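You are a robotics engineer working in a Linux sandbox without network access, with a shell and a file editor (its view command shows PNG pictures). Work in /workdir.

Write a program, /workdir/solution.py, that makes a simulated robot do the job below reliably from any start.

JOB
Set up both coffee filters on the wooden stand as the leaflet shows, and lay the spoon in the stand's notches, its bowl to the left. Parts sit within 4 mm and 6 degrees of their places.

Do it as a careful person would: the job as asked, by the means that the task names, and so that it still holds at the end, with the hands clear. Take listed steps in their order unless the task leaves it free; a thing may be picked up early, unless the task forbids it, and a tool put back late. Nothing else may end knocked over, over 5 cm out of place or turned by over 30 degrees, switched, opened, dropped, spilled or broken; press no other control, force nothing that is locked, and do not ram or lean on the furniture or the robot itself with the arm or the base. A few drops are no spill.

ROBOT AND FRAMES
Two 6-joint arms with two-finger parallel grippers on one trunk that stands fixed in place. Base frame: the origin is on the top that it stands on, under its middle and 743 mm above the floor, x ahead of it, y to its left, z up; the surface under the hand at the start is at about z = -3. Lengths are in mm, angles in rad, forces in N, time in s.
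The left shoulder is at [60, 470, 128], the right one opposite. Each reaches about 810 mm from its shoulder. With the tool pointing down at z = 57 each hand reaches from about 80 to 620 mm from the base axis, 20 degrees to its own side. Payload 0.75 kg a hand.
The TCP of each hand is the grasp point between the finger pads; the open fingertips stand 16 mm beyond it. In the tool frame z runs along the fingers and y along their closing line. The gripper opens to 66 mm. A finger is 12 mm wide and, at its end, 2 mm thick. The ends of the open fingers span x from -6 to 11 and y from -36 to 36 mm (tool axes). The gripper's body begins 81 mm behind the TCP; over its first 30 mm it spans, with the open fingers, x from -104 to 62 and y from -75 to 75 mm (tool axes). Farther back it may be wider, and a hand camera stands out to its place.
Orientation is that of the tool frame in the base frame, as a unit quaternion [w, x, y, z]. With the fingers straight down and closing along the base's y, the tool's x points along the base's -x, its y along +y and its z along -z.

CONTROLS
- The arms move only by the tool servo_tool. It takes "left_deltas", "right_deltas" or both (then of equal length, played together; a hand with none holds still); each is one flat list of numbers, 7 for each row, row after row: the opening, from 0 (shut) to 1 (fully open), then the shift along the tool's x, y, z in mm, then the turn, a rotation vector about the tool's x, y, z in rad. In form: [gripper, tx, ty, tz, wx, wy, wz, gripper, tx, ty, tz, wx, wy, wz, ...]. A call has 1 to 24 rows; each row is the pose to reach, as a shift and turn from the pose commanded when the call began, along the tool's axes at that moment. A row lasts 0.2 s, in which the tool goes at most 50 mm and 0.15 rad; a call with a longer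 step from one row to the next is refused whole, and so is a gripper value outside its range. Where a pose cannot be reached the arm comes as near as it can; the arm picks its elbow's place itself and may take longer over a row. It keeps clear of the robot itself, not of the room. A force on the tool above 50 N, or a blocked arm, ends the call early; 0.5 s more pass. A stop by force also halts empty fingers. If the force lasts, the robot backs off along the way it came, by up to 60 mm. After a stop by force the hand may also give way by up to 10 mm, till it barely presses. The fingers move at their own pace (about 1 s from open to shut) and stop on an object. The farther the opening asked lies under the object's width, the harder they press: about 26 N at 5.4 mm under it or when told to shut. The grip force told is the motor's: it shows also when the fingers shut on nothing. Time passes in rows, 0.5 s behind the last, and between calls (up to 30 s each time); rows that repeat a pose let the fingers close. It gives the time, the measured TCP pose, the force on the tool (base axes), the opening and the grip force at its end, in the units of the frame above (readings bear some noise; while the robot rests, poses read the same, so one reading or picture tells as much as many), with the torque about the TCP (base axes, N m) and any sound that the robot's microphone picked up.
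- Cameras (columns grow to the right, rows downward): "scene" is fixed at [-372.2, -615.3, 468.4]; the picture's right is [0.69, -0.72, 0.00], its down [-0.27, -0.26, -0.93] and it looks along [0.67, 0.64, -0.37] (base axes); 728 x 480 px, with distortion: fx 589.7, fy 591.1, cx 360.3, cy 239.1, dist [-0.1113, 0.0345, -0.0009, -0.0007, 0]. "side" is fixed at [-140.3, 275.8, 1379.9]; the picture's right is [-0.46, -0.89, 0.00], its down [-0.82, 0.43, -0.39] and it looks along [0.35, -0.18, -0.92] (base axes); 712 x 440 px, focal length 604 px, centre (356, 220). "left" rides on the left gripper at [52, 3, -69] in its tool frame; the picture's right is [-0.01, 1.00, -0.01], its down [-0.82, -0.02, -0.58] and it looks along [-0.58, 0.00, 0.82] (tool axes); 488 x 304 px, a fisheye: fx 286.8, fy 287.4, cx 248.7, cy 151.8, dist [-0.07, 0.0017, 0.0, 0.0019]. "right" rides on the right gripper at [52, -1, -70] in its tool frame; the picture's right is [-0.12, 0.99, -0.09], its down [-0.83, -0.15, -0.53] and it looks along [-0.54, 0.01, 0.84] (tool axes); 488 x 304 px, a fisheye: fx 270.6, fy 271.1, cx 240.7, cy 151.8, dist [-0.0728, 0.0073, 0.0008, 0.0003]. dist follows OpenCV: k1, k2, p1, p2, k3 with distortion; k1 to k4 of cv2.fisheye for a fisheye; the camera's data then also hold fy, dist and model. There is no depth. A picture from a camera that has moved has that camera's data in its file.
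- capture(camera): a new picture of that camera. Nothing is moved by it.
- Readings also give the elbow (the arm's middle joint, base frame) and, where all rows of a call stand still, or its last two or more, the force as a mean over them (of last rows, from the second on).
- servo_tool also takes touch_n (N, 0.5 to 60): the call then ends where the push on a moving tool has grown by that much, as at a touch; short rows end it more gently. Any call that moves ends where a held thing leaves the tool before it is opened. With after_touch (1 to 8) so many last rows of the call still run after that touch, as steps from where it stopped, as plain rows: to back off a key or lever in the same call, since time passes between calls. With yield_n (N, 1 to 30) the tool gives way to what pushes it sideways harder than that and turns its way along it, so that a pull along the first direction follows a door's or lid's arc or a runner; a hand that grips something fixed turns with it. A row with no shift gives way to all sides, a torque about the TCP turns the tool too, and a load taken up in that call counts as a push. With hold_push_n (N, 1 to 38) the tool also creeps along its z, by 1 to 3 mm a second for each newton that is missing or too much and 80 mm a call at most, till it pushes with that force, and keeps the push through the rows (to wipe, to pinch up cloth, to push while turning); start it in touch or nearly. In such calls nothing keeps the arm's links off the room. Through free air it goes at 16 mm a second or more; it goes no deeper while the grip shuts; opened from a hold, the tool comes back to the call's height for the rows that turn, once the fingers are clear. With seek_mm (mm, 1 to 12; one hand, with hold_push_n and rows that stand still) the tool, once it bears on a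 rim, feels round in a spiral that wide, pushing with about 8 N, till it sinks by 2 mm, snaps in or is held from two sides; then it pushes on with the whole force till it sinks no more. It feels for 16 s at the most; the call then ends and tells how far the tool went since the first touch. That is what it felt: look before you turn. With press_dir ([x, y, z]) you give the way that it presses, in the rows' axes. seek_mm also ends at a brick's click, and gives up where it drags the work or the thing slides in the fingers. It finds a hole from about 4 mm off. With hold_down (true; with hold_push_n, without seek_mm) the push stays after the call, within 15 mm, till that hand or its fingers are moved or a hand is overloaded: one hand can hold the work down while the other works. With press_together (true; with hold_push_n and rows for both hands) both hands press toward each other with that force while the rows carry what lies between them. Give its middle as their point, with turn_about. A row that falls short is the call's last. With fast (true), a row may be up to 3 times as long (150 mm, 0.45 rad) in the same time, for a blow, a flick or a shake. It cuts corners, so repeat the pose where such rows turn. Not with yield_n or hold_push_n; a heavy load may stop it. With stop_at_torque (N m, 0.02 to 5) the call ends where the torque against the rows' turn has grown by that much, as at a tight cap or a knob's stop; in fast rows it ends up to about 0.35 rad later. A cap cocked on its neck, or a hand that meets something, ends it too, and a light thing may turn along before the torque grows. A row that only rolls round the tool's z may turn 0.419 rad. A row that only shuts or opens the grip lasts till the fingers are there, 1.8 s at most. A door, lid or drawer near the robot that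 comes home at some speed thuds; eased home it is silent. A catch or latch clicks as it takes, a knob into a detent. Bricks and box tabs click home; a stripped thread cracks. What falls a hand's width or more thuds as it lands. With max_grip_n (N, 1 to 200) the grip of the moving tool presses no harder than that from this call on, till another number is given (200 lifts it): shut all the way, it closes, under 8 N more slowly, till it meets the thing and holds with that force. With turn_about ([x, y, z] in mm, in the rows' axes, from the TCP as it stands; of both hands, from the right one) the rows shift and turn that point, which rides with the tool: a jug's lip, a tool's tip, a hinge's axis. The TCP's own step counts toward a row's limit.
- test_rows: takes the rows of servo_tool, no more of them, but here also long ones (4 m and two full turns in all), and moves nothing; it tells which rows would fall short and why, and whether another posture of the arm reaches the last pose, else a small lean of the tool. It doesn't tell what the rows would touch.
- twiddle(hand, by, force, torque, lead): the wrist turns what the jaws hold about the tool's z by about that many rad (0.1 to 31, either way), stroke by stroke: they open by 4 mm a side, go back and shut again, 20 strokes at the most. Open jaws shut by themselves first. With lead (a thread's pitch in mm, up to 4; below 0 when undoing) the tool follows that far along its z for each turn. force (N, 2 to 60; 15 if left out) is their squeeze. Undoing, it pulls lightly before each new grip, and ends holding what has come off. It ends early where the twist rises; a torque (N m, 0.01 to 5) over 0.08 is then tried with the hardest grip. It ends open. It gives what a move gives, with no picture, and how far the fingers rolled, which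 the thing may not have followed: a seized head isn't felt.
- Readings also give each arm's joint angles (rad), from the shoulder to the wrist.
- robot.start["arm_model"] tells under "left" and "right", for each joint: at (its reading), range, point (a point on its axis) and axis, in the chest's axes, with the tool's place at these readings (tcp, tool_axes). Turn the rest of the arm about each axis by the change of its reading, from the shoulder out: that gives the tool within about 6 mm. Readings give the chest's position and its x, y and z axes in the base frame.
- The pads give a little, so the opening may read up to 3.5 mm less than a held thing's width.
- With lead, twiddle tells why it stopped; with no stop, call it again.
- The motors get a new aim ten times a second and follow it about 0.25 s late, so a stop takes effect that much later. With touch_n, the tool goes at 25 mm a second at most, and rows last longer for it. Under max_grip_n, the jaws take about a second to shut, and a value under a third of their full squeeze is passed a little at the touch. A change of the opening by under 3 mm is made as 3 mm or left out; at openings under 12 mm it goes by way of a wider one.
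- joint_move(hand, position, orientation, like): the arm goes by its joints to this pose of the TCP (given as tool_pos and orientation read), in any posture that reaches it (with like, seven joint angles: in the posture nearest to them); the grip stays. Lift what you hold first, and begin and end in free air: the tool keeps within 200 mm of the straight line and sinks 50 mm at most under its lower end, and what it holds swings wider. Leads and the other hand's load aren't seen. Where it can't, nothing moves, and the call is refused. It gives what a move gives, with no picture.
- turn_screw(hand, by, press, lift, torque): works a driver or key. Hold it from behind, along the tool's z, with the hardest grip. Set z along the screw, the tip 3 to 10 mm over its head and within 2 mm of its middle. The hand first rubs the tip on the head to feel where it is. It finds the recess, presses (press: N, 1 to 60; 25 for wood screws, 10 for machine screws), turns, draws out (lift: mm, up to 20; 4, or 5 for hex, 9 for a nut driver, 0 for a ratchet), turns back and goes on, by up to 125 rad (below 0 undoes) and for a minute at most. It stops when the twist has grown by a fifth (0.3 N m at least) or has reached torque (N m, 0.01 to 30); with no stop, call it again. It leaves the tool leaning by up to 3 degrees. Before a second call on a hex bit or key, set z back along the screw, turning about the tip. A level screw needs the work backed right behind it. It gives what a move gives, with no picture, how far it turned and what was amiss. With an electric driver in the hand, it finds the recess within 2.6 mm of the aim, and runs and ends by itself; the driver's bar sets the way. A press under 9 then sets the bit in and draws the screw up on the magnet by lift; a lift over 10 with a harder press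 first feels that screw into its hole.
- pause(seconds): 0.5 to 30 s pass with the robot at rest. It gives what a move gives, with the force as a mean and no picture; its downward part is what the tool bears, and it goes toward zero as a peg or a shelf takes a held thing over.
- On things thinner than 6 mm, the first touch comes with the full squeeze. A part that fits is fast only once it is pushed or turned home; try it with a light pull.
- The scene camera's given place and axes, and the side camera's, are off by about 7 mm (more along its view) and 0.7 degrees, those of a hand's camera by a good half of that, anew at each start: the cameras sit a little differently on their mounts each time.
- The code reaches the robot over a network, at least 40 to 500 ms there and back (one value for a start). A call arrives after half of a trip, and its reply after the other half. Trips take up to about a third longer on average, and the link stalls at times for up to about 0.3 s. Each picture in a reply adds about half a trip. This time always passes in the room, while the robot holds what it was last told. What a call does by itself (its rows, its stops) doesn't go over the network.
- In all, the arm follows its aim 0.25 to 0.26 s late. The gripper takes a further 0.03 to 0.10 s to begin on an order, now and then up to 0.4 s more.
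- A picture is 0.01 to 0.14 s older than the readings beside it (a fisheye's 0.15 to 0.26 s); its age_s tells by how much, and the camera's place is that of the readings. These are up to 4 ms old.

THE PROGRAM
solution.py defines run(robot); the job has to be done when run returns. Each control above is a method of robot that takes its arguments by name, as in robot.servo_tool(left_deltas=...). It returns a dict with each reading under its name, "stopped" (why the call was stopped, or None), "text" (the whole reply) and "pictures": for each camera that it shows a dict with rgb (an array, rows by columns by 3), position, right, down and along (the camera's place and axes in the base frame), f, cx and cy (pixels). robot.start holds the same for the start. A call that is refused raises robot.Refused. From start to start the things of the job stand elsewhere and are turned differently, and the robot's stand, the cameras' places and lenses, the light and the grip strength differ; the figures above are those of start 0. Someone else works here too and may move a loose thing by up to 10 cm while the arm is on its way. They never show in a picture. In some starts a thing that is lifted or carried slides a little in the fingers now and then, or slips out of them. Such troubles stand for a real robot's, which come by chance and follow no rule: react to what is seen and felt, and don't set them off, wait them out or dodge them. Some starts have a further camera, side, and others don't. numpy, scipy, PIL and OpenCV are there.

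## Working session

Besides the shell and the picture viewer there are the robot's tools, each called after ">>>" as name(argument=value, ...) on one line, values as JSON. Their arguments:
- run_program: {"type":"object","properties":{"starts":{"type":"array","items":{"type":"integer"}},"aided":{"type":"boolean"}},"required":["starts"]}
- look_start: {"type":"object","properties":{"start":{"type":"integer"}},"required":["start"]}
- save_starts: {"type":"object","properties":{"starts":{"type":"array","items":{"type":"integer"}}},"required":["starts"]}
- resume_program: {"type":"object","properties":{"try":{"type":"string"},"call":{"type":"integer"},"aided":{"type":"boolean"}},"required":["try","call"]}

Start 0 reads:
clock: 0.0
left_tool_pos: [281.6, 61.7, 265.0]
left_orientation: [-0.003, 0.003, 1.0, 0.007]
left_ft_force: [0.2, -3.3, 1.6]
left_moment: [0.04, 0.02, 0.02]
left_gripper_width: 66.0
left_grip_force: 0.1
left_joint angles: [1.073, 0.44, 0.0, 0.824, 0.0, 1.894, 1.066]
left_elbow: [147.0, 310.0, 373.9]
right_tool_pos: [348.6, -228.5, 218.9]
right_orientation: [-0.005, -0.002, 1.0, -0.005]
right_ft_force: [0.9, 1.9, 1.2]
right_moment: [-0.02, 0.0, 0.03]
right_gripper_width: 66.0
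right_grip_force: 0.1
right_joint angles: [0.696, 0.066, 0.0, 1.518, 0.0, 1.571, 0.691]
right_elbow: [121.0, -419.0, 423.0]
chest position: [0.0, 0.0, 128.0]
chest axes: [[1.0, 0.0, 0.0], [0.0, 1.0, 0.0], [0.0, 0.0, 1.0]]
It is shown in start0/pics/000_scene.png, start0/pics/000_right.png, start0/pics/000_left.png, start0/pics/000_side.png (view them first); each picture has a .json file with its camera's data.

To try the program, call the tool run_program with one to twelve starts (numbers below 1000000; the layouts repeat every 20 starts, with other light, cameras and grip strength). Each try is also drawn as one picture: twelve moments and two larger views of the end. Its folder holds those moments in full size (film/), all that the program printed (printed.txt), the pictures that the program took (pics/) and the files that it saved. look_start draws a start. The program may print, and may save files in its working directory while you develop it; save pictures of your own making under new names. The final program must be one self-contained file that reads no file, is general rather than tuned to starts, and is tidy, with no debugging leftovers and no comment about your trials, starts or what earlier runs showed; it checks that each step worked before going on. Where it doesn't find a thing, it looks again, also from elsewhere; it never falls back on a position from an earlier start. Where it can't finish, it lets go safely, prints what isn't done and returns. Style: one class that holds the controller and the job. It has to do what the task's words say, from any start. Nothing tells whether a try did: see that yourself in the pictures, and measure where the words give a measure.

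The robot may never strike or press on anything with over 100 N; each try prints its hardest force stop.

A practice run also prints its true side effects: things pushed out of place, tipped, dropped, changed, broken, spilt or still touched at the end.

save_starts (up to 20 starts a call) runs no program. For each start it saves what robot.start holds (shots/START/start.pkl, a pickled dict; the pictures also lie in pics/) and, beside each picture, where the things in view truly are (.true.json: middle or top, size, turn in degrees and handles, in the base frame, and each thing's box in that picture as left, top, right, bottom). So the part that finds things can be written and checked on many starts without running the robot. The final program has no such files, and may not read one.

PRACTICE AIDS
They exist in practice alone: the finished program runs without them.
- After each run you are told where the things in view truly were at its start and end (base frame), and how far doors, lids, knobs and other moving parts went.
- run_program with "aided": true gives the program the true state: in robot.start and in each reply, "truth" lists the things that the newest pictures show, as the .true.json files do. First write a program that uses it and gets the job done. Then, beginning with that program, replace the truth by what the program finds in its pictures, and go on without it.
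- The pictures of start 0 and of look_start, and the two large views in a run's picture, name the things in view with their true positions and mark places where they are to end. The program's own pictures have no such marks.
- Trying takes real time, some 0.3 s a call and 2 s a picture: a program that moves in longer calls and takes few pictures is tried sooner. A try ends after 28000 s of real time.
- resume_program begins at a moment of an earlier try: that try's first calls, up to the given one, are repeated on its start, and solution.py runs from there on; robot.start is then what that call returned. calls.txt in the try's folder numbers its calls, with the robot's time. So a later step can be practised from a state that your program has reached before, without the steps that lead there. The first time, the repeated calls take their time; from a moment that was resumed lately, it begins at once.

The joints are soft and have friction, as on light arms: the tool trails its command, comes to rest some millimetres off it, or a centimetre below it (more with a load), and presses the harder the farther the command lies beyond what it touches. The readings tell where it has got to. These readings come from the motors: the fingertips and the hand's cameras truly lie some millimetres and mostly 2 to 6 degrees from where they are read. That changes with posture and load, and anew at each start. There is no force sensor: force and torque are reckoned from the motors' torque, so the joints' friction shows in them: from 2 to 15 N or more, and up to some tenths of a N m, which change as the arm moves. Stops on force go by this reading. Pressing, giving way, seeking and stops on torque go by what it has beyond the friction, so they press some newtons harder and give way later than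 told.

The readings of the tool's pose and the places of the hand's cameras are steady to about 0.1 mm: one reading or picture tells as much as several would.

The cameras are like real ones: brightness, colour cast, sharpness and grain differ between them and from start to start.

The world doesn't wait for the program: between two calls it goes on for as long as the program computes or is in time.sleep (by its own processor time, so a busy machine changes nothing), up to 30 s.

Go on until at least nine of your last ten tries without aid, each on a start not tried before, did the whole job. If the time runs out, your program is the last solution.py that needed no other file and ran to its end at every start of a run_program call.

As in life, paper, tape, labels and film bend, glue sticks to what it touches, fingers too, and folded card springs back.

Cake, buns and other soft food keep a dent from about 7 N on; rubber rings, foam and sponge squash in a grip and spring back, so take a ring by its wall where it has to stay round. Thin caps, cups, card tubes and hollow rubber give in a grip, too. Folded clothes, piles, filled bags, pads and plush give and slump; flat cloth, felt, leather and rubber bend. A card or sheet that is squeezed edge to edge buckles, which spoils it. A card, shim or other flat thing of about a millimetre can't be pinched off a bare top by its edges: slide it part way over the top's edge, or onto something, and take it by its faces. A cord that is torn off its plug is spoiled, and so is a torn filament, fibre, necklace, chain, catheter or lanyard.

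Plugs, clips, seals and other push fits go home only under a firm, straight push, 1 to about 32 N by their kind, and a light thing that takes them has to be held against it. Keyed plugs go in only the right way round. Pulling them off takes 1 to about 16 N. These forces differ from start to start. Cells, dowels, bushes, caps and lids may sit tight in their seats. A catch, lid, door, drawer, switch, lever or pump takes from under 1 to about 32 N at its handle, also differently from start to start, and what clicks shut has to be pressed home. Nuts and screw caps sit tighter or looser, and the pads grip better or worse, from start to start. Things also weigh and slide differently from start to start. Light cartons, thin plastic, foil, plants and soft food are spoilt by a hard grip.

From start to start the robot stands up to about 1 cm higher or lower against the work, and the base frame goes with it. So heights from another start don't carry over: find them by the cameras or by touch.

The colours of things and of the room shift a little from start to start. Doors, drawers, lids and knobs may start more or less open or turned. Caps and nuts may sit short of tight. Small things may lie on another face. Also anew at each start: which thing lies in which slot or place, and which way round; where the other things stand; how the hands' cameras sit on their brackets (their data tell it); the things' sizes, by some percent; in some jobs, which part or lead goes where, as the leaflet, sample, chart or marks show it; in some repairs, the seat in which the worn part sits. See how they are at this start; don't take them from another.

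```bash
cd /workdir; ls -laR . | head -50; cat start0/pics/*.json; nproc; free -g
```

```text
.:
total 16
drwxr-xr-x  4 agent agent 4096 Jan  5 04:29 .
drwxr-xr-x 22 root  root  4096 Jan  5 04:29 ..
drwxr-xr-x  2 agent agent 4096 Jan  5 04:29 pics
drwxr-xr-x  3 agent agent 4096 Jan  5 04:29 start0

./pics:
total 8
drwxr-xr-x 2 agent agent 4096 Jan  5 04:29 .
drwxr-xr-x 4 agent agent 4096 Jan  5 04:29 ..

./start0:
total 12
drwxr-xr-x 3 agent agent 4096 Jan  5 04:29 .
drwxr-xr-x 4 agent agent 4096 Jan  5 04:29 ..
drwxr-xr-x 2 agent agent 4096 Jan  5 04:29 pics

./start0/pics:
total 1476
drwxr-xr-x 2 agent agent   4096 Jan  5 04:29 .
drwxr-xr-x 3 agent agent   4096 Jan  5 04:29 ..
-rw-r--r-- 1 agent agent    265 Jan  1  1970 000_left.json
-rw-r--r-- 1 agent agent 205727 Jan  1  1970 000_left.png
-rw-r--r-- 1 agent agent    269 Jan  1  1970 000_right.json
-rw-r--r-- 1 agent agent 209228 Jan  1  1970 000_right.png
-rw-r--r-- 1 agent agent    276 Jan  1  1970 000_scene.json
-rw-r--r-- 1 agent agent 549172 Jan  1  1970 000_scene.png
-rw-r--r-- 1 agent agent    196 Jan  1  1970 000_side.json
-rw-r--r-- 1 agent agent 508466 Jan  1  1970 000_side.png
{"position": [231.2, 62.7, 334.9], "right": [0.0196, 0.9996, 0.0232], "down": [0.8217, -0.0294, 0.5692], "along": [0.5696, 0.0079, -0.8219], "f": 286.8, "cx": 248.7, "cy": 151.8, "fy": 287.4, "dist": [-0.07, 0.0017, 0.0, 0.0019], "model": "fisheye", "age_s": 0.225}{"position": [297.6, -229.6, 290.3], "right": [0.122, 0.9894, 0.078], "down": [0.8374, -0.1449, 0.5271], "along": [0.5328, 0.001, -0.8462], "f": 270.6, "cx": 240.7, "cy": 151.8, "fy": 271.1, "dist": [-0.0728, 0.0073, 0.0008, 0.0003], "model": "fisheye", "age_s": 0.187}{"position": [-372.2, -615.3, 468.4], "right": [0.6932, -0.7208, 0.0], "down": [-0.2668, -0.2566, -0.929],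 "along": [0.6696, 0.6439, -0.3702], "f": 589.7, "cx": 360.3, "cy": 239.1, "fy": 591.1, "dist": [-0.1113, 0.0345, -0.0009, -0.0007, 0], "model": "radial", "age_s": 0.029}{"position": [-140.3, 275.8, 1379.9], "right": [-0.463, -0.8864, 0.0], "down": [-0.8155, 0.426, -0.3917], "along": [0.3471, -0.1813, -0.9201], "f": 604.4, "cx": 356.0, "cy": 220.0, "age_s": 0.023}2
               total        used        free      shared  buff/cache   available
Mem:               3           0           3           0           0           3
Swap:              0           0           0
```

View /workdir/start0/pics/000_scene.png

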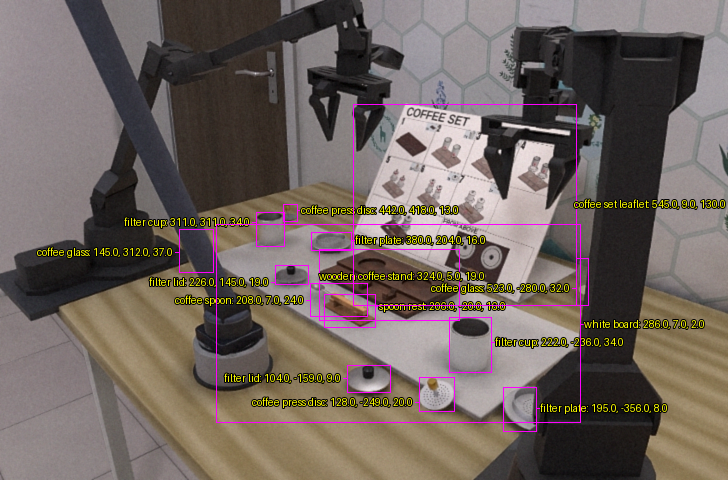

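View /workdir/start0/pics/000_right.png

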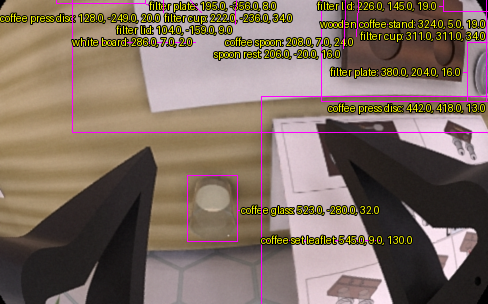

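View /workdir/start0/pics/000_left.png

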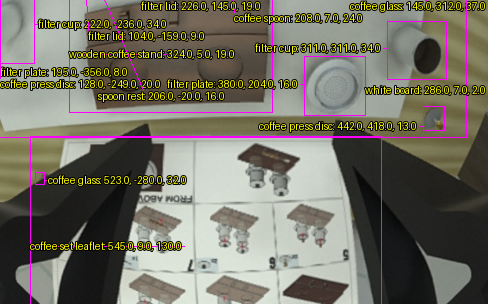

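View /workdir/start0/pics/000_side.png

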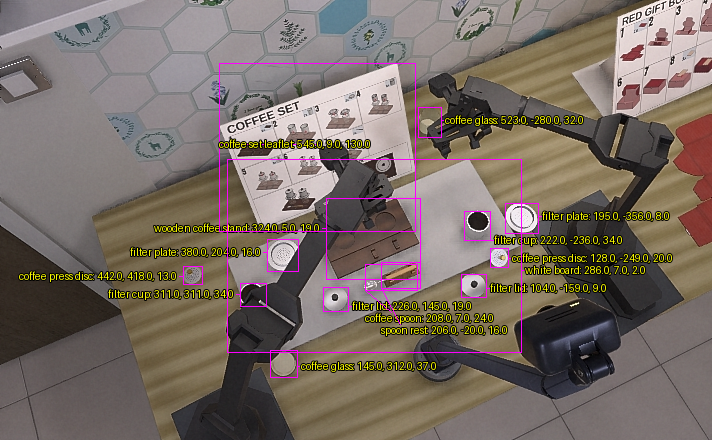

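>>> save_starts(starts=[0,1,2,3,4,5,6,7,8,9,10,11,12,13,14,15,16,17,18,19])

```text
shots/0: start.pkl, pics/000_scene.true.json, pics/000_right.true.json, pics/000_left.true.json, pics/000_side.true.json
shots/1: start.pkl, pics/000_scene.true.json, pics/000_right.true.json, pics/000_left.true.json, pics/000_side.true.json
shots/2: start.pkl, pics/000_scene.true.json, pics/000_right.true.json, pics/000_left.true.json, pics/000_side.true.json
shots/3: start.pkl, pics/000_scene.true.json, pics/000_right.true.json, pics/000_left.true.json, pics/000_side.true.json
shots/4: start.pkl, pics/000_scene.true.json, pics/000_right.true.json, pics/000_left.true.json, pics/000_side.true.json
shots/5: start.pkl, pics/000_scene.true.json, pics/000_right.true.json, pics/000_left.true.json, pics/000_side.true.json
shots/6: start.pkl, pics/000_scene.true.json, pics/000_right.true.json, pics/000_left.true.json, pics/000_side.true.json
shots/7: start.pkl, pics/000_scene.true.json, pics/000_right.true.json, pics/000_left.true.json, pics/000_side.true.json
shots/8: start.pkl, pics/000_scene.true.json, pics/000_right.true.json, pics/000_left.true.json, pics/000_side.true.json
shots/9: start.pkl, pics/000_scene.true.json, pics/000_right.true.json, pics/000_left.true.json, pics/000_side.true.json
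shots/10: start.pkl, pics/000_scene.true.json, pics/000_right.true.json, pics/000_left.true.json, pics/000_side.true.json
shots/11: start.pkl, pics/000_scene.true.json, pics/000_right.true.json, pics/000_left.true.json, pics/000_side.true.json
shots/12: start.pkl, pics/000_scene.true.json, pics/000_right.true.json, pics/000_left.true.json, pics/000_side.true.json
shots/13: start.pkl, pics/000_scene.true.json, pics/000_right.true.json, pics/000_left.true.json, pics/000_side.true.json
shots/14: start.pkl, pics/000_scene.true.json, pics/000_right.true.json, pics/000_left.true.json, pics/000_side.true.json
shots/15: start.pkl, pics/000_scene.true.json, pics/000_right.true.json, pics/000_left.true.json, pics/000_side.true.json
shots/16: start.pkl, pics/000_scene.true.json, pics/000_right.true.json, pics/000_left.true.json, pics/000_side.true.json
shots/17: start.pkl, pics/000_scene.true.json, pics/000_right.true.json, pics/000_left.true.json, pics/000_side.true.json
shots/18: start.pkl, pics/000_scene.true.json, pics/000_right.true.json, pics/000_left.true.json, pics/000_side.true.json
shots/19: start.pkl, pics/000_scene.true.json, pics/000_right.true.json, pics/000_left.true.json, pics/000_side.true.json
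```

```bash
cd /workdir; ls shots/0/pics; cat shots/0/pics/000_side.true.json; echo; python3 -c "
import pickle
d=pickle.load(open('shots/0/start.pkl','rb'))
for k,v in d.items():
    if k=='pictures':
        for c,p in v.items(): print(c,{a:(b if a!='rgb' else b.shape) for a,b in p.items()})
    else: print(k,repr(v))
"; python3 -c "import cv2,scipy,numpy,sys;print(cv2.__version__,scipy.__version__,numpy.__version__,sys.version)"; pip list 2>/dev/null; which gcc g++ cc clang
```

```text
000_left.json
000_left.png
000_left.true.json
000_right.json
000_right.png
000_right.true.json
000_scene.json
000_scene.png
000_scene.true.json
000_side.json
000_side.png
000_side.true.json
{"time_s": 0.0, "things": [{"name": "wooden coffee stand", "centre": [324.0, 5.0, 19.0], "size": [216.0, 128.0, 24.0], "yaw": -93.0, "tilt": 0, "foot_top_z": [7.0, 30.0], "box": [326, 198, 420, 279]}, {"name": "coffee glass", "centre": [145.0, 312.0, 37.0], "size": [57.0, 55.0, 71.0], "yaw": -16.0, "tilt": 14, "foot_top_z": [-6.0, 79.0], "box": [270, 350, 297, 377]}, {"name": "filter plate", "centre": [380.0, 204.0, 16.0], "size": [80.0, 80.0, 19.0], "yaw": 145.0, "tilt": 0, "foot_top_z": [7.0, 25.0], "box": [267, 239, 298, 271]}, {"name": "filter cup", "centre": [311.0, 311.0, 34.0], "size": [53.0, 52.0, 55.0], "yaw": 113.0, "tilt": 0, "foot_top_z": [7.0, 62.0], "box": [240, 283, 266, 306]}, {"name": "coffee press disc", "centre": [442.0, 418.0, 13.0], "size": [44.0, 44.0, 31.0], "yaw": -1.0, "tilt": 0, "foot_top_z": [-3.0, 28.0], "box": [183, 266, 202, 284]}, {"name": "filter lid", "centre": [226.0, 145.0, 19.0], "size": [58.0, 58.0, 25.0], "yaw": -26.0, "tilt": 0, "foot_top_z": [7.0, 31.0], "box": [323, 287, 348, 311]}, {"name": "coffee glass", "centre": [523.0, -280.0, 32.0], "size": [57.0, 55.0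, 71.0], "yaw": -49.0, "tilt": 0, "foot_top_z": [-3.0, 68.0], "box": [418, 107, 441, 137]}, {"name": "filter plate", "centre": [195.0, -356.0, 8.0], "size": [80.0, 80.0, 19.0], "yaw": -16.0, "tilt": 4, "foot_top_z": [-5.0, 20.0], "box": [505, 203, 538, 233]}, {"name": "filter cup", "centre": [222.0, -236.0, 34.0], "size": [53.0, 52.0, 55.0], "yaw": -4.0, "tilt": 0, "foot_top_z": [7.0, 62.0], "box": [464, 211, 490, 240]}, {"name": "coffee press disc", "centre": [128.0, -249.0, 20.0], "size": [44.0, 44.0, 31.0], "yaw": 174.0, "tilt": 22, "foot_top_z": [-4.0, 43.0], "box": [490, 248, 508, 267]}, {"name": "filter lid", "centre": [104.0, -159.0, 9.0], "size": [58.0, 58.0, 25.0], "yaw": -45.0, "tilt": 0, "foot_top_z": [-3.0, 22.0], "box": [461, 274, 486, 297]}, {"name": "coffee spoon", "centre": [208.0, 7.0, 24.0], "size": [133.0, 21.0, 10.0], "yaw": -94.0, "tilt": 0, "foot_top_z": [20.0, 29.0], "box": [365, 264, 417, 290]}, {"name": "white board", "centre": [286.0, 7.0, 2.0], "size": [662.0, 264.0, 10.0], "yaw": -93.0, "tilt": 0, "foot_top_z": [-3.0, 7.0], "box": [227, 159, 521, 352]}, {"name": "spoon rest", "centre": [206.0, -20.0, 16.0], "size": [88.0, 31.0, 19.0], "yaw": -94.0, "tilt": 0, "foot_top_z": [7.0, 25.0], "box": [381, 262, 420, 288]}, {"name": "coffee set leaflet", "centre": [545.0, 9.0, 130.0], "size": [420.0, 193.0, 265.0], "yaw": -95.0, "tilt": 0, "foot_top_z": [-3.0, 262.0], "box": [219, 63, 415, 231]}]}
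stopped None
text 'clock: 0.0\nleft_tool_pos: [281.6, 61.7, 265.0]\nleft_orientation: [-0.003, 0.003, 1.0, 0.007]\nleft_ft_force: [0.2, -3.3, 1.6]\nleft_moment: [0.04, 0.02, 0.02]\nleft_gripper_width: 66.0\nleft_grip_force: 0.1\nleft_joint angles: [1.073, 0.44, 0.0, 0.824, 0.0, 1.894, 1.066]\nleft_elbow: [147.0, 310.0, 373.9]\nright_tool_pos: [348.6, -228.5, 218.9]\nright_orientation: [-0.005, -0.002, 1.0, -0.005]\nright_ft_force: [0.9, 1.9, 1.2]\nright_moment: [-0.02, 0.0, 0.03]\nright_gripper_width: 66.0\nright_grip_force: 0.1\nright_joint angles: [0.696, 0.066, 0.0, 1.518, 0.0, 1.571, 0.691]\nright_elbow: [121.0, -419.0, 423.0]\nchest position: [0.0, 0.0, 128.0]\nchest axes: [[1.0, 0.0, 0.0], [0.0, 1.0, 0.0], [0.0, 0.0, 1.0]]'
clock 0.0
left_tool_pos [281.6, 61.7, 265.0]
left_orientation [-0.003, 0.003, 1.0, 0.007]
left_ft_force [0.2, -3.3, 1.6]
left_moment [0.04, 0.02, 0.02]
left_gripper_width 66.0
left_grip_force 0.1
left_joint angles [1.073, 0.44, 0.0, 0.824, 0.0, 1.894, 1.066]
left_elbow [147.0, 310.0, 373.9]
right_tool_pos [348.6, -228.5, 218.9]
right_orientation [-0.005, -0.002, 1.0, -0.005]
right_ft_force [0.9, 1.9, 1.2]
right_moment [-0.02, 0.0, 0.03]
right_gripper_width 66.0
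right_grip_force 0.1
right_joint angles [0.696, 0.066, 0.0, 1.518, 0.0, 1.571, 0.691]
right_elbow [121.0, -419.0, 423.0]
chest position [0.0, 0.0, 128.0]
chest axes [[1.0, 0.0, 0.0], [0.0, 1.0, 0.0], [0.0, 0.0, 1.0]]
scene {'position': array([-372.2, -615.3,  468.4]), 'right': array([ 0.6932, -0.7208,  0.    ]), 'down': array([-0.2668, -0.2566, -0.929 ]), 'along': array([ 0.6696,  0.6439, -0.3702]), 'f': 589.7, 'cx': 360.3, 'cy': 239.1, 'fy': 591.1, 'dist': array([-0.1113,  0.0345, -0.0009, -0.0007,  0.    ]), 'model': 'radial', 'age_s': 0.029, 'rgb': (480, 728, 3)}
right {'position': array([ 297.6, -229.6,  290.3]), 'right': array([0.122 , 0.9894, 0.078 ]), 'down': array([ 0.8374, -0.1449,  0.5271]), 'along': array([ 0.5328,  0.001 , -0.8462]), 'f': 270.6, 'cx': 240.7, 'cy': 151.8, 'fy': 271.1, 'dist': array([-0.0728,  0.0073,  0.0008,  0.0003]), 'model': 'fisheye', 'age_s': 0.187, 'rgb': (304, 488, 3)}
left {'position': array([231.2,  62.7, 334.9]), 'right': array([0.0196, 0.9996, 0.0232]), 'down': array([ 0.8217, -0.0294,  0.5692]), 'along': array([ 0.5696,  0.0079, -0.8219]), 'f': 286.8, 'cx': 248.7, 'cy': 151.8, 'fy': 287.4, 'dist': array([-0.07  ,  0.0017,  0.    ,  0.0019]), 'model': 'fisheye', 'age_s': 0.225, 'rgb': (304, 488, 3)}
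side {'position': array([-140.3,  275.8, 1379.9]), 'right': array([-0.463 , -0.8864,  0.    ]), 'down': array([-0.8155,  0.426 , -0.3917]), 'along': array([ 0.3471, -0.1813, -0.9201]), 'f': 604.4, 'cx': 356.0, 'cy': 220.0, 'age_s': 0.023, 'rgb': (440, 712, 3)}
arm_model {'left': {'at': [1.07355, 0.44, 0.0, 0.82414, 0.0007, 1.89316, 1.06675], 'range': [[-3.05433, 3.05433], [-1.81514, 1.22173], [0.0, 0.0], [0.03491, 3.10669], [-3.05433, 3.05433], [-1.8326, 2.19911], [-3.05433, 3.05433]], 'point': [[60.0, 470.0, -48.0], [60.0, 470.0, 0.0], [60.0, 470.0, 0.0], [146.7, 310.3, 246.1], [237.6, 142.8, 306.5], [283.1, 59.0, 336.7], [282.3, 60.4, 231.9]], 'axis': [[0.0, 0.0, -1.0], [0.8789, 0.477, 0.0], [0.0, 0.0, 0.0], [0.8789, 0.477, 0.0], [-0.4548, 0.8379, -0.3019], [0.879, 0.4769, -0.0007], [0.008, -0.0134, 0.9999]], 'slides': [False, False, False, False, False, False, False], 'tcp': [281.6, 61.7, 137.0], 'tool_axes': [[-1.0, 0.0061, 0.0073], [0.0062, 0.9999, 0.0133], [-0.0072, 0.0134, -0.9999]]}, 'right': {'at': [0.69656, 0.06702, 0.0, 1.51931, -0.00017, 1.57097, 0.69185], 'range': [[-3.05433, 3.05433], [-1.81514, 1.22173], [0.0, 0.0], [0.03491, 3.10669], [-3.05433, 3.05433], [-1.8326, 2.19911], [-3.05433, 3.05433]], 'point': [[60.0, -470.0, -48.0], [60.0, -470.0, 0.0], [60.0, -470.0, 0.0], [121.0, -419.0, 295.4], [274.4, -290.7, 292.3], [351.1, -226.5, 290.8], [349.8, -227.6, 186.0]], 'axis': [[0.0, 0.0, 1.0], [-0.6416, 0.767, 0.0], [0.0, 0.0, 0.0], [-0.6416, 0.767, 0.0], [0.7669, 0.6415, -0.0154], [-0.6416, 0.767, -0.0001], [-0.0118, -0.01, -0.9999]], 'slides': [False, False, False, False, False, False, False], 'tcp': [348.8, -228.5, 91.0], 'tool_axes': [[-0.9999, -0.004, 0.0111], [-0.0041, 0.9999, -0.01], [-0.011, -0.01, -0.9999]]}}
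4.12.0 1.16.1 2.3.5 3.13.15 (main, Aug  5 2026, 12:25:43) [GCC 15.3.0]which: no gcc in (/usr/local/sbin:/usr/local/bin:/usr/sbin:/usr/bin:/sbin:/bin)
which: no g++ in (/usr/local/sbin:/usr/local/bin:/usr/sbin:/usr/bin:/sbin:/bin)
which: no cc in (/usr/local/sbin:/usr/local/bin:/usr/sbin:/usr/bin:/sbin:/bin)
which: no clang in (/usr/local/sbin:/usr/local/bin:/usr/sbin:/usr/bin:/sbin:/bin)
```

```bash
cd /workdir; mkdir -p tmp; cat > tmp/sheet.py <<'E'
import pickle,cv2,numpy as np,json,os
ims={c:[] for c in ['scene','side','left','right']}
for s in range(20):
    d=pickle.load(open(f'shots/{s}/start.pkl','rb'))
    print(s,{c:(p['rgb'].shape[:2],np.round(p['position']).tolist(),round(p['f'])) for c,p in d['pictures'].items()})
    for c,p in d['pictures'].items(): ims[c].append(p['rgb'][:,:,::-1])
for c in ims:
    for k in range(0,20,4):
        L=[cv2.resize(i,(900,580),interpolation=cv2.INTER_CUBIC) for i in ims[c][k:k+4]]
        cv2.imwrite(f'tmp/{c}_{k}.png',np.vstack([np.hstack(L[:2]),np.hstack(L[2:])]))
E
python3 tmp/sheet.py; python3 -c "
import json
for s in range(20):
    print('--',s)
    T={}
    for c in ['side','scene','left','right']:
        for t in json.load(open(f'shots/{s}/pics/000_{c}.true.json'))['things']:
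            T[(t['name'],tuple(t['centre']))]=t
    if s<6:
      for k in sorted(T): t=T[k];print(t['name'],t['centre'],t['size'],t['yaw'],t['tilt'],t['foot_top_z'])
    else: print(len(T))
"; python3 -c "
import pkgutil;print(sorted(m.name for m in pkgutil.iter_modules() if 'site-packages' in str(m.module_finder)))"
```

```text
0 {'scene': ((480, 728), [-372.0, -615.0, 468.0], 590), 'right': ((304, 488), [298.0, -230.0, 290.0], 271), 'left': ((304, 488), [231.0, 63.0, 335.0], 287), 'side': ((440, 712), [-140.0, 276.0, 1380.0], 604)}
1 {'scene': ((480, 728), [-411.0, 595.0, 565.0], 584), 'right': ((304, 488), [244.0, -195.0, 354.0], 269), 'left': ((304, 488), [286.0, 92.0, 321.0], 281), 'side': ((440, 712), [-54.0, 194.0, 1076.0], 505)}
2 {'scene': ((480, 728), [-419.0, -610.0, 479.0], 614), 'right': ((304, 488), [278.0, -125.0, 286.0], 271), 'left': ((304, 488), [271.0, 138.0, 291.0], 268), 'side': ((440, 712), [-144.0, 160.0, 1438.0], 604)}
3 {'scene': ((480, 728), [317.0, 1156.0, 524.0], 578), 'right': ((304, 488), [346.0, -419.0, 323.0], 270), 'left': ((304, 488), [235.0, -10.0, 281.0], 275), 'side': ((440, 712), [-160.0, 62.0, 1351.0], 604)}
4 {'scene': ((480, 728), [-549.0, -580.0, 503.0], 584), 'right': ((304, 488), [292.0, -238.0, 286.0], 282), 'left': ((304, 488), [288.0, 93.0, 324.0], 260), 'side': ((440, 712), [-162.0, 118.0, 1069.0], 599)}
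5 {'scene': ((480, 728), [-27.0, -902.0, 546.0], 596), 'right': ((304, 488), [294.0, -339.0, 325.0], 276), 'left': ((304, 488), [234.0, 1.0, 286.0], 268), 'side': ((440, 712), [308.0, -201.0, 1463.0], 522)}
6 {'scene': ((480, 728), [-778.0, -1356.0, 700.0], 590), 'right': ((304, 488), [282.0, -259.0, 324.0], 262), 'left': ((304, 488), [290.0, 82.0, 285.0], 270), 'side': ((440, 712), [-167.0, -119.0, 1059.0], 533)}
7 {'scene': ((480, 728), [533.0, 1196.0, 673.0], 584), 'right': ((304, 488), [262.0, -159.0, 320.0], 270), 'left': ((304, 488), [260.0, 165.0, 343.0], 265), 'side': ((440, 712), [-113.0, -316.0, 1375.0], 604)}
8 {'scene': ((480, 728), [-325.0, -689.0, 496.0], 494), 'right': ((304, 488), [344.0, -471.0, 278.0], 268), 'left': ((304, 488), [271.0, 135.0, 282.0], 285), 'side': ((440, 712), [-184.0, -296.0, 1375.0], 604)}
9 {'scene': ((480, 728), [-253.0, -677.0, 384.0], 614), 'right': ((304, 488), [224.0, -99.0, 330.0], 255), 'left': ((304, 488), [286.0, 120.0, 286.0], 275), 'side': ((440, 712), [-77.0, 351.0, 1057.0], 604)}
10 {'scene': ((480, 728), [660.0, -1118.0, 641.0], 596), 'right': ((304, 488), [276.0, -136.0, 328.0], 272), 'left': ((304, 488), [289.0, 83.0, 286.0], 281), 'side': ((440, 712), [-94.0, -74.0, 1390.0], 604)}
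11 {'scene': ((480, 728), [127.0, -838.0, 469.0], 590), 'right': ((304, 488), [299.0, -67.0, 286.0], 276), 'left': ((304, 488), [314.0, 203.0, 284.0], 272), 'side': ((440, 712), [-68.0, 251.0, 1055.0], 509)}
12 {'scene': ((480, 728), [-329.0, -594.0, 425.0], 608), 'right': ((304, 488), [294.0, -92.0, 288.0], 278), 'left': ((304, 488), [298.0, 238.0, 290.0], 275), 'side': ((440, 712), [81.0, 31.0, 1103.0], 571)}
13 {'scene': ((480, 728), [-619.0, 581.0, 506.0], 584), 'right': ((304, 488), [346.0, -231.0, 288.0], 259), 'left': ((304, 488), [295.0, 85.0, 288.0], 275), 'side': ((440, 712), [-142.0, 182.0, 1124.0], 512)}
14 {'scene': ((480, 728), [107.0, -896.0, 446.0], 596), 'right': ((304, 488), [274.0, -152.0, 286.0], 263), 'left': ((304, 488), [291.0, 99.0, 285.0], 268), 'side': ((440, 712), [-108.0, 240.0, 1040.0], 599)}
15 {'scene': ((480, 728), [-606.0, 841.0, 691.0], 608), 'right': ((304, 488), [305.0, -212.0, 285.0], 281), 'left': ((304, 488), [288.0, 111.0, 316.0], 286), 'side': ((440, 712), [20.0, -147.0, 1107.0], 455)}
16 {'scene': ((480, 728), [-409.0, -575.0, 538.0], 565), 'right': ((304, 488), [310.0, -268.0, 291.0], 273), 'left': ((304, 488), [285.0, 99.0, 292.0], 258), 'side': ((440, 712), [-15.0, -29.0, 1115.0], 413)}
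17 {'scene': ((480, 728), [155.0, -901.0, 357.0], 614), 'right': ((304, 488), [312.0, -207.0, 292.0], 282), 'left': ((304, 488), [276.0, 128.0, 288.0], 254), 'side': ((440, 712), [70.0, 48.0, 1059.0], 494)}
18 {'scene': ((480, 728), [-374.0, -524.0, 554.0], 620), 'right': ((304, 488), [312.0, -209.0, 295.0], 262), 'left': ((304, 488), [297.0, 69.0, 291.0], 252), 'side': ((440, 712), [66.0, 247.0, 1052.0], 555)}
19 {'scene': ((480, 728), [322.0, -1147.0, 623.0], 602), 'right': ((304, 488), [264.0, -156.0, 323.0], 262), 'left': ((304, 488), [294.0, 81.0, 281.0], 256), 'side': ((440, 712), [-341.0, 655.0, 672.0], 604)}
-- 0
coffee glass [145.0, 312.0, 37.0] [57.0, 55.0, 71.0] -16.0 14 [-6.0, 79.0]
coffee glass [523.0, -280.0, 32.0] [57.0, 55.0, 71.0] -49.0 0 [-3.0, 68.0]
coffee press disc [128.0, -249.0, 20.0] [44.0, 44.0, 31.0] 174.0 22 [-4.0, 43.0]
coffee press disc [442.0, 418.0, 13.0] [44.0, 44.0, 31.0] -1.0 0 [-3.0, 28.0]
coffee set leaflet [545.0, 9.0, 130.0] [420.0, 193.0, 265.0] -95.0 0 [-3.0, 262.0]
coffee spoon [208.0, 7.0, 24.0] [133.0, 21.0, 10.0] -94.0 0 [20.0, 29.0]
filter cup [222.0, -236.0, 34.0] [53.0, 52.0, 55.0] -4.0 0 [7.0, 62.0]
filter cup [311.0, 311.0, 34.0] [53.0, 52.0, 55.0] 113.0 0 [7.0, 62.0]
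filter lid [104.0, -159.0, 9.0] [58.0, 58.0, 25.0] -45.0 0 [-3.0, 22.0]
filter lid [226.0, 145.0, 19.0] [58.0, 58.0, 25.0] -26.0 0 [7.0, 31.0]
filter plate [195.0, -356.0, 8.0] [80.0, 80.0, 19.0] -16.0 4 [-5.0, 20.0]
filter plate [380.0, 204.0, 16.0] [80.0, 80.0, 19.0] 145.0 0 [7.0, 25.0]
spoon rest [206.0, -20.0, 16.0] [88.0, 31.0, 19.0] -94.0 0 [7.0, 25.0]
white board [286.0, 7.0, 2.0] [662.0, 264.0, 10.0] -93.0 0 [-3.0, 7.0]
wooden coffee stand [324.0, 5.0, 19.0] [216.0, 128.0, 24.0] -93.0 0 [7.0, 30.0]
-- 1
coffee glass [315.0, -325.0, 34.0] [54.0, 53.0, 67.0] 53.0 0 [0.0, 67.0]
coffee glass [395.0, 168.0, 34.0] [54.0, 53.0, 67.0] -86.0 0 [0.0, 67.0]
coffee press disc [0.0, 99.0, 5.0] [42.0, 42.0, 30.0] -138.0 0 [-10.0, 20.0]
coffee press disc [267.0, 96.0, 15.0] [42.0, 42.0, 30.0] -132.0 0 [0.0, 30.0]
coffee set leaflet [545.0, -102.0, 123.0] [420.0, 193.0, 265.0] -92.0 0 [-10.0, 256.0]
coffee spoon [211.0, -71.0, 17.0] [126.0, 20.0, 9.0] 90.0 0 [12.0, 21.0]
filter cup [124.0, 141.0, 16.0] [50.0, 49.0, 52.0] -113.0 0 [-10.0, 42.0]
filter cup [363.0, -249.0, 26.0] [50.0, 49.0, 52.0] 29.0 0 [0.0, 52.0]
filter lid [122.0, -280.0, 4.0] [55.0, 55.0, 23.0] 91.0 6 [-11.0, 18.0]
filter lid [278.0, 168.0, 12.0] [55.0, 55.0, 23.0] -50.0 0 [0.0, 23.0]
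filter plate [333.0, 278.0, 1.0] [76.0, 76.0, 18.0] 10.0 6 [-12.0, 14.0]
filter plate [436.0, -397.0, 4.0] [76.0, 76.0, 18.0] 17.0 16 [-17.0, 26.0]
spoon rest [211.0, -45.0, 9.0] [84.0, 30.0, 18.0] 90.0 0 [0.0, 18.0]
white board [290.0, -70.0, -5.0] [652.0, 278.0, 10.0] -92.0 0 [-10.0, 0.0]
wooden coffee stand [330.0, -71.0, 11.0] [205.0, 121.0, 22.0] -92.0 0 [0.0, 22.0]
-- 2
coffee glass [180.0, -71.0, 35.0] [62.0, 61.0, 77.0] 121.0 0 [-3.0, 74.0]
coffee glass [371.0, 246.0, 45.0] [62.0, 61.0, 77.0] -41.0 0 [6.0, 83.0]
coffee press disc [177.0, 368.0, 14.0] [48.0, 48.0, 34.0] 125.0 0 [-3.0, 31.0]
coffee press disc [214.0, -340.0, 14.0] [48.0, 48.0, 34.0] 163.0 0 [-3.0, 31.0]
coffee set leaflet [608.0, 10.0, 129.0] [420.0, 193.0, 265.0] -94.0 0 [-3.0, 262.0]
coffee spoon [280.0, 54.0, 25.0] [145.0, 23.0, 11.0] 86.0 0 [20.0, 31.0]
filter cup [230.0, 274.0, 33.0] [58.0, 57.0, 60.0] 26.0 16 [-7.0, 73.0]
filter cup [295.0, -122.0, 36.0] [58.0, 57.0, 60.0] -121.0 0 [6.0, 66.0]
filter lid [166.0, -191.0, 10.0] [63.0, 63.0, 27.0] 9.0 0 [-3.0, 23.0]
filter lid [387.0, 381.0, 15.0] [63.0, 63.0, 27.0] -106.0 15 [-7.0, 38.0]
filter plate [393.0, -342.0, 7.0] [88.0, 88.0, 20.0] 141.0 0 [-3.0, 17.0]
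filter plate [495.0, 383.0, 8.0] [88.0, 88.0, 20.0] -68.0 3 [-6.0, 22.0]
spoon rest [282.0, 83.0, 16.0] [97.0, 34.0, 20.0] 86.0 0 [6.0, 26.0]
white board [360.0, 41.0, 1.0] [649.0, 264.0, 10.0] -94.0 0 [-3.0, 6.0]
wooden coffee stand [404.0, 35.0, 19.0] [236.0, 140.0, 26.0] -99.0 0 [6.0, 32.0]
-- 3
coffee glass [206.0, -370.0, 33.0] [61.0, 60.0, 76.0] 145.0 13 [-12.0, 78.0]
coffee glass [441.0, 177.0, 38.0] [61.0, 60.0, 76.0] 32.0 0 [0.0, 76.0]
coffee press disc [182.0, 331.0, 14.0] [48.0, 48.0, 34.0] -86.0 19 [-13.0, 40.0]
coffee press disc [329.0, -394.0, 7.0] [48.0, 48.0, 34.0] -104.0 0 [-10.0, 24.0]
coffee set leaflet [608.0, 17.0, 123.0] [420.0, 193.0, 265.0] -85.0 0 [-10.0, 256.0]
coffee spoon [257.0, -11.0, 19.0] [143.0, 22.0, 11.0] 93.0 0 [14.0, 24.0]
filter cup [264.0, -146.0, 29.0] [57.0, 56.0, 59.0] 36.0 0 [0.0, 59.0]
filter cup [367.0, 169.0, 29.0] [57.0, 56.0, 59.0] 25.0 0 [0.0, 59.0]
filter lid [192.0, 102.0, 10.0] [62.0, 62.0, 26.0] 8.0 19 [-13.0, 33.0]
filter lid [198.0, -269.0, 8.0] [62.0, 62.0, 26.0] 6.0 12 [-12.0, 28.0]
filter plate [428.0, -186.0, 10.0] [87.0, 87.0, 20.0] 7.0 0 [0.0, 20.0]
filter plate [477.0, 298.0, 7.0] [87.0, 87.0, 20.0] 113.0 16 [-19.0, 32.0]
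spoon rest [255.0, 18.0, 10.0] [95.0, 34.0, 20.0] 93.0 0 [0.0, 20.0]
white board [344.0, -6.0, -5.0] [676.0, 272.0, 9.0] -87.0 0 [-10.0, 0.0]
wooden coffee stand [380.0, -6.0, 13.0] [233.0, 137.0, 25.0] -87.0 0 [0.0, 25.0]
-- 4
coffee glass [186.0, 206.0, 43.0] [60.0, 58.0, 74.0] -9.0 0 [5.0, 80.0]
coffee glass [249.0, -199.0, 43.0] [60.0, 58.0, 74.0] 15.0 0 [5.0, 80.0]
coffee press disc [31.0, -219.0, 17.0] [46.0, 46.0, 33.0] 70.0 14 [-6.0, 41.0]
coffee press disc [80.0, 139.0, 22.0] [46.0, 46.0, 33.0] 35.0 0 [5.0, 38.0]
coffee set leaflet [455.0, 14.0, 129.0] [420.0, 193.0, 265.0] -95.0 0 [-4.0, 261.0]
coffee spoon [112.0, -4.0, 24.0] [140.0, 22.0, 10.0] -101.0 0 [19.0, 29.0]
filter cup [131.0, -186.0, 34.0] [55.0, 55.0, 58.0] -56.0 0 [5.0, 63.0]
filter cup [272.0, 270.0, 34.0] [55.0, 55.0, 58.0] -155.0 0 [5.0, 63.0]
filter lid [31.0, 246.0, 9.0] [61.0, 61.0, 26.0] -149.0 0 [-4.0, 22.0]
filter lid [57.0, -319.0, 18.0] [61.0, 61.0, 26.0] 57.0 0 [5.0, 31.0]
filter plate [201.0, 361.0, 6.0] [85.0, 85.0, 20.0] -179.0 0 [-4.0, 16.0]
filter plate [221.0, -329.0, 15.0] [85.0, 85.0, 20.0] 32.0 0 [5.0, 25.0]
spoon rest [107.0, -32.0, 15.0] [93.0, 33.0, 20.0] -101.0 0 [5.0, 25.0]
white board [189.0, -26.0, 1.0] [646.0, 261.0, 9.0] -93.0 0 [-4.0, 5.0]
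wooden coffee stand [236.0, -31.0, 18.0] [227.0, 134.0, 25.0] -97.0 0 [5.0, 30.0]
-- 5
coffee glass [336.0, 243.0, 37.0] [54.0, 53.0, 68.0] 1.0 0 [3.0, 71.0]
coffee glass [351.0, -489.0, 27.0] [54.0, 53.0, 68.0] -139.0 0 [-7.0, 61.0]
coffee press disc [128.0, -76.0, 8.0] [42.0, 42.0, 30.0] 80.0 0 [-7.0, 23.0]
coffee press disc [329.0, -297.0, 18.0] [42.0, 42.0, 30.0] 11.0 0 [3.0, 33.0]
coffee set leaflet [549.0, -39.0, 126.0] [420.0, 193.0, 265.0] -89.0 0 [-7.0, 259.0]
coffee spoon [215.0, -25.0, 20.0] [127.0, 20.0, 9.0] 80.0 0 [15.0, 25.0]
filter cup [237.0, 220.0, 29.0] [50.0, 50.0, 53.0] -34.0 0 [3.0, 56.0]
filter cup [268.0, -212.0, 29.0] [50.0, 50.0, 53.0] -119.0 0 [3.0, 56.0]
filter lid [183.0, -264.0, 15.0] [55.0, 55.0, 23.0] -90.0 0 [3.0, 26.0]
filter lid [254.0, 324.0, 10.0] [55.0, 55.0, 23.0] -157.0 16 [-11.0, 32.0]
filter plate [403.0, 330.0, 7.0] [77.0, 77.0, 18.0] -11.0 14 [-13.0, 27.0]
filter plate [439.0, -339.0, 10.0] [77.0, 77.0, 18.0] 106.0 21 [-17.0, 37.0]
spoon rest [220.0, 0.0, 12.0] [84.0, 30.0, 18.0] 80.0 0 [3.0, 21.0]
white board [291.0, -17.0, -2.0] [648.0, 269.0, 10.0] -89.0 0 [-7.0, 3.0]
wooden coffee stand [333.0, -26.0, 14.0] [207.0, 122.0, 23.0] -85.0 0 [3.0, 26.0]
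-- 6
15
-- 7
15
-- 8
16
-- 9
15
-- 10
15
-- 11
15
-- 12
15
-- 13
15
-- 14
15
-- 15
15
-- 16
15
-- 17
15
-- 18
15
-- 19
15
['OpenGL', 'PIL', 'absl', 'etils', 'fsspec', 'glfw', 'importlib_resources', 'mujoco', 'numpy', 'scipy', 'typing_extensions', 'zipp']
```

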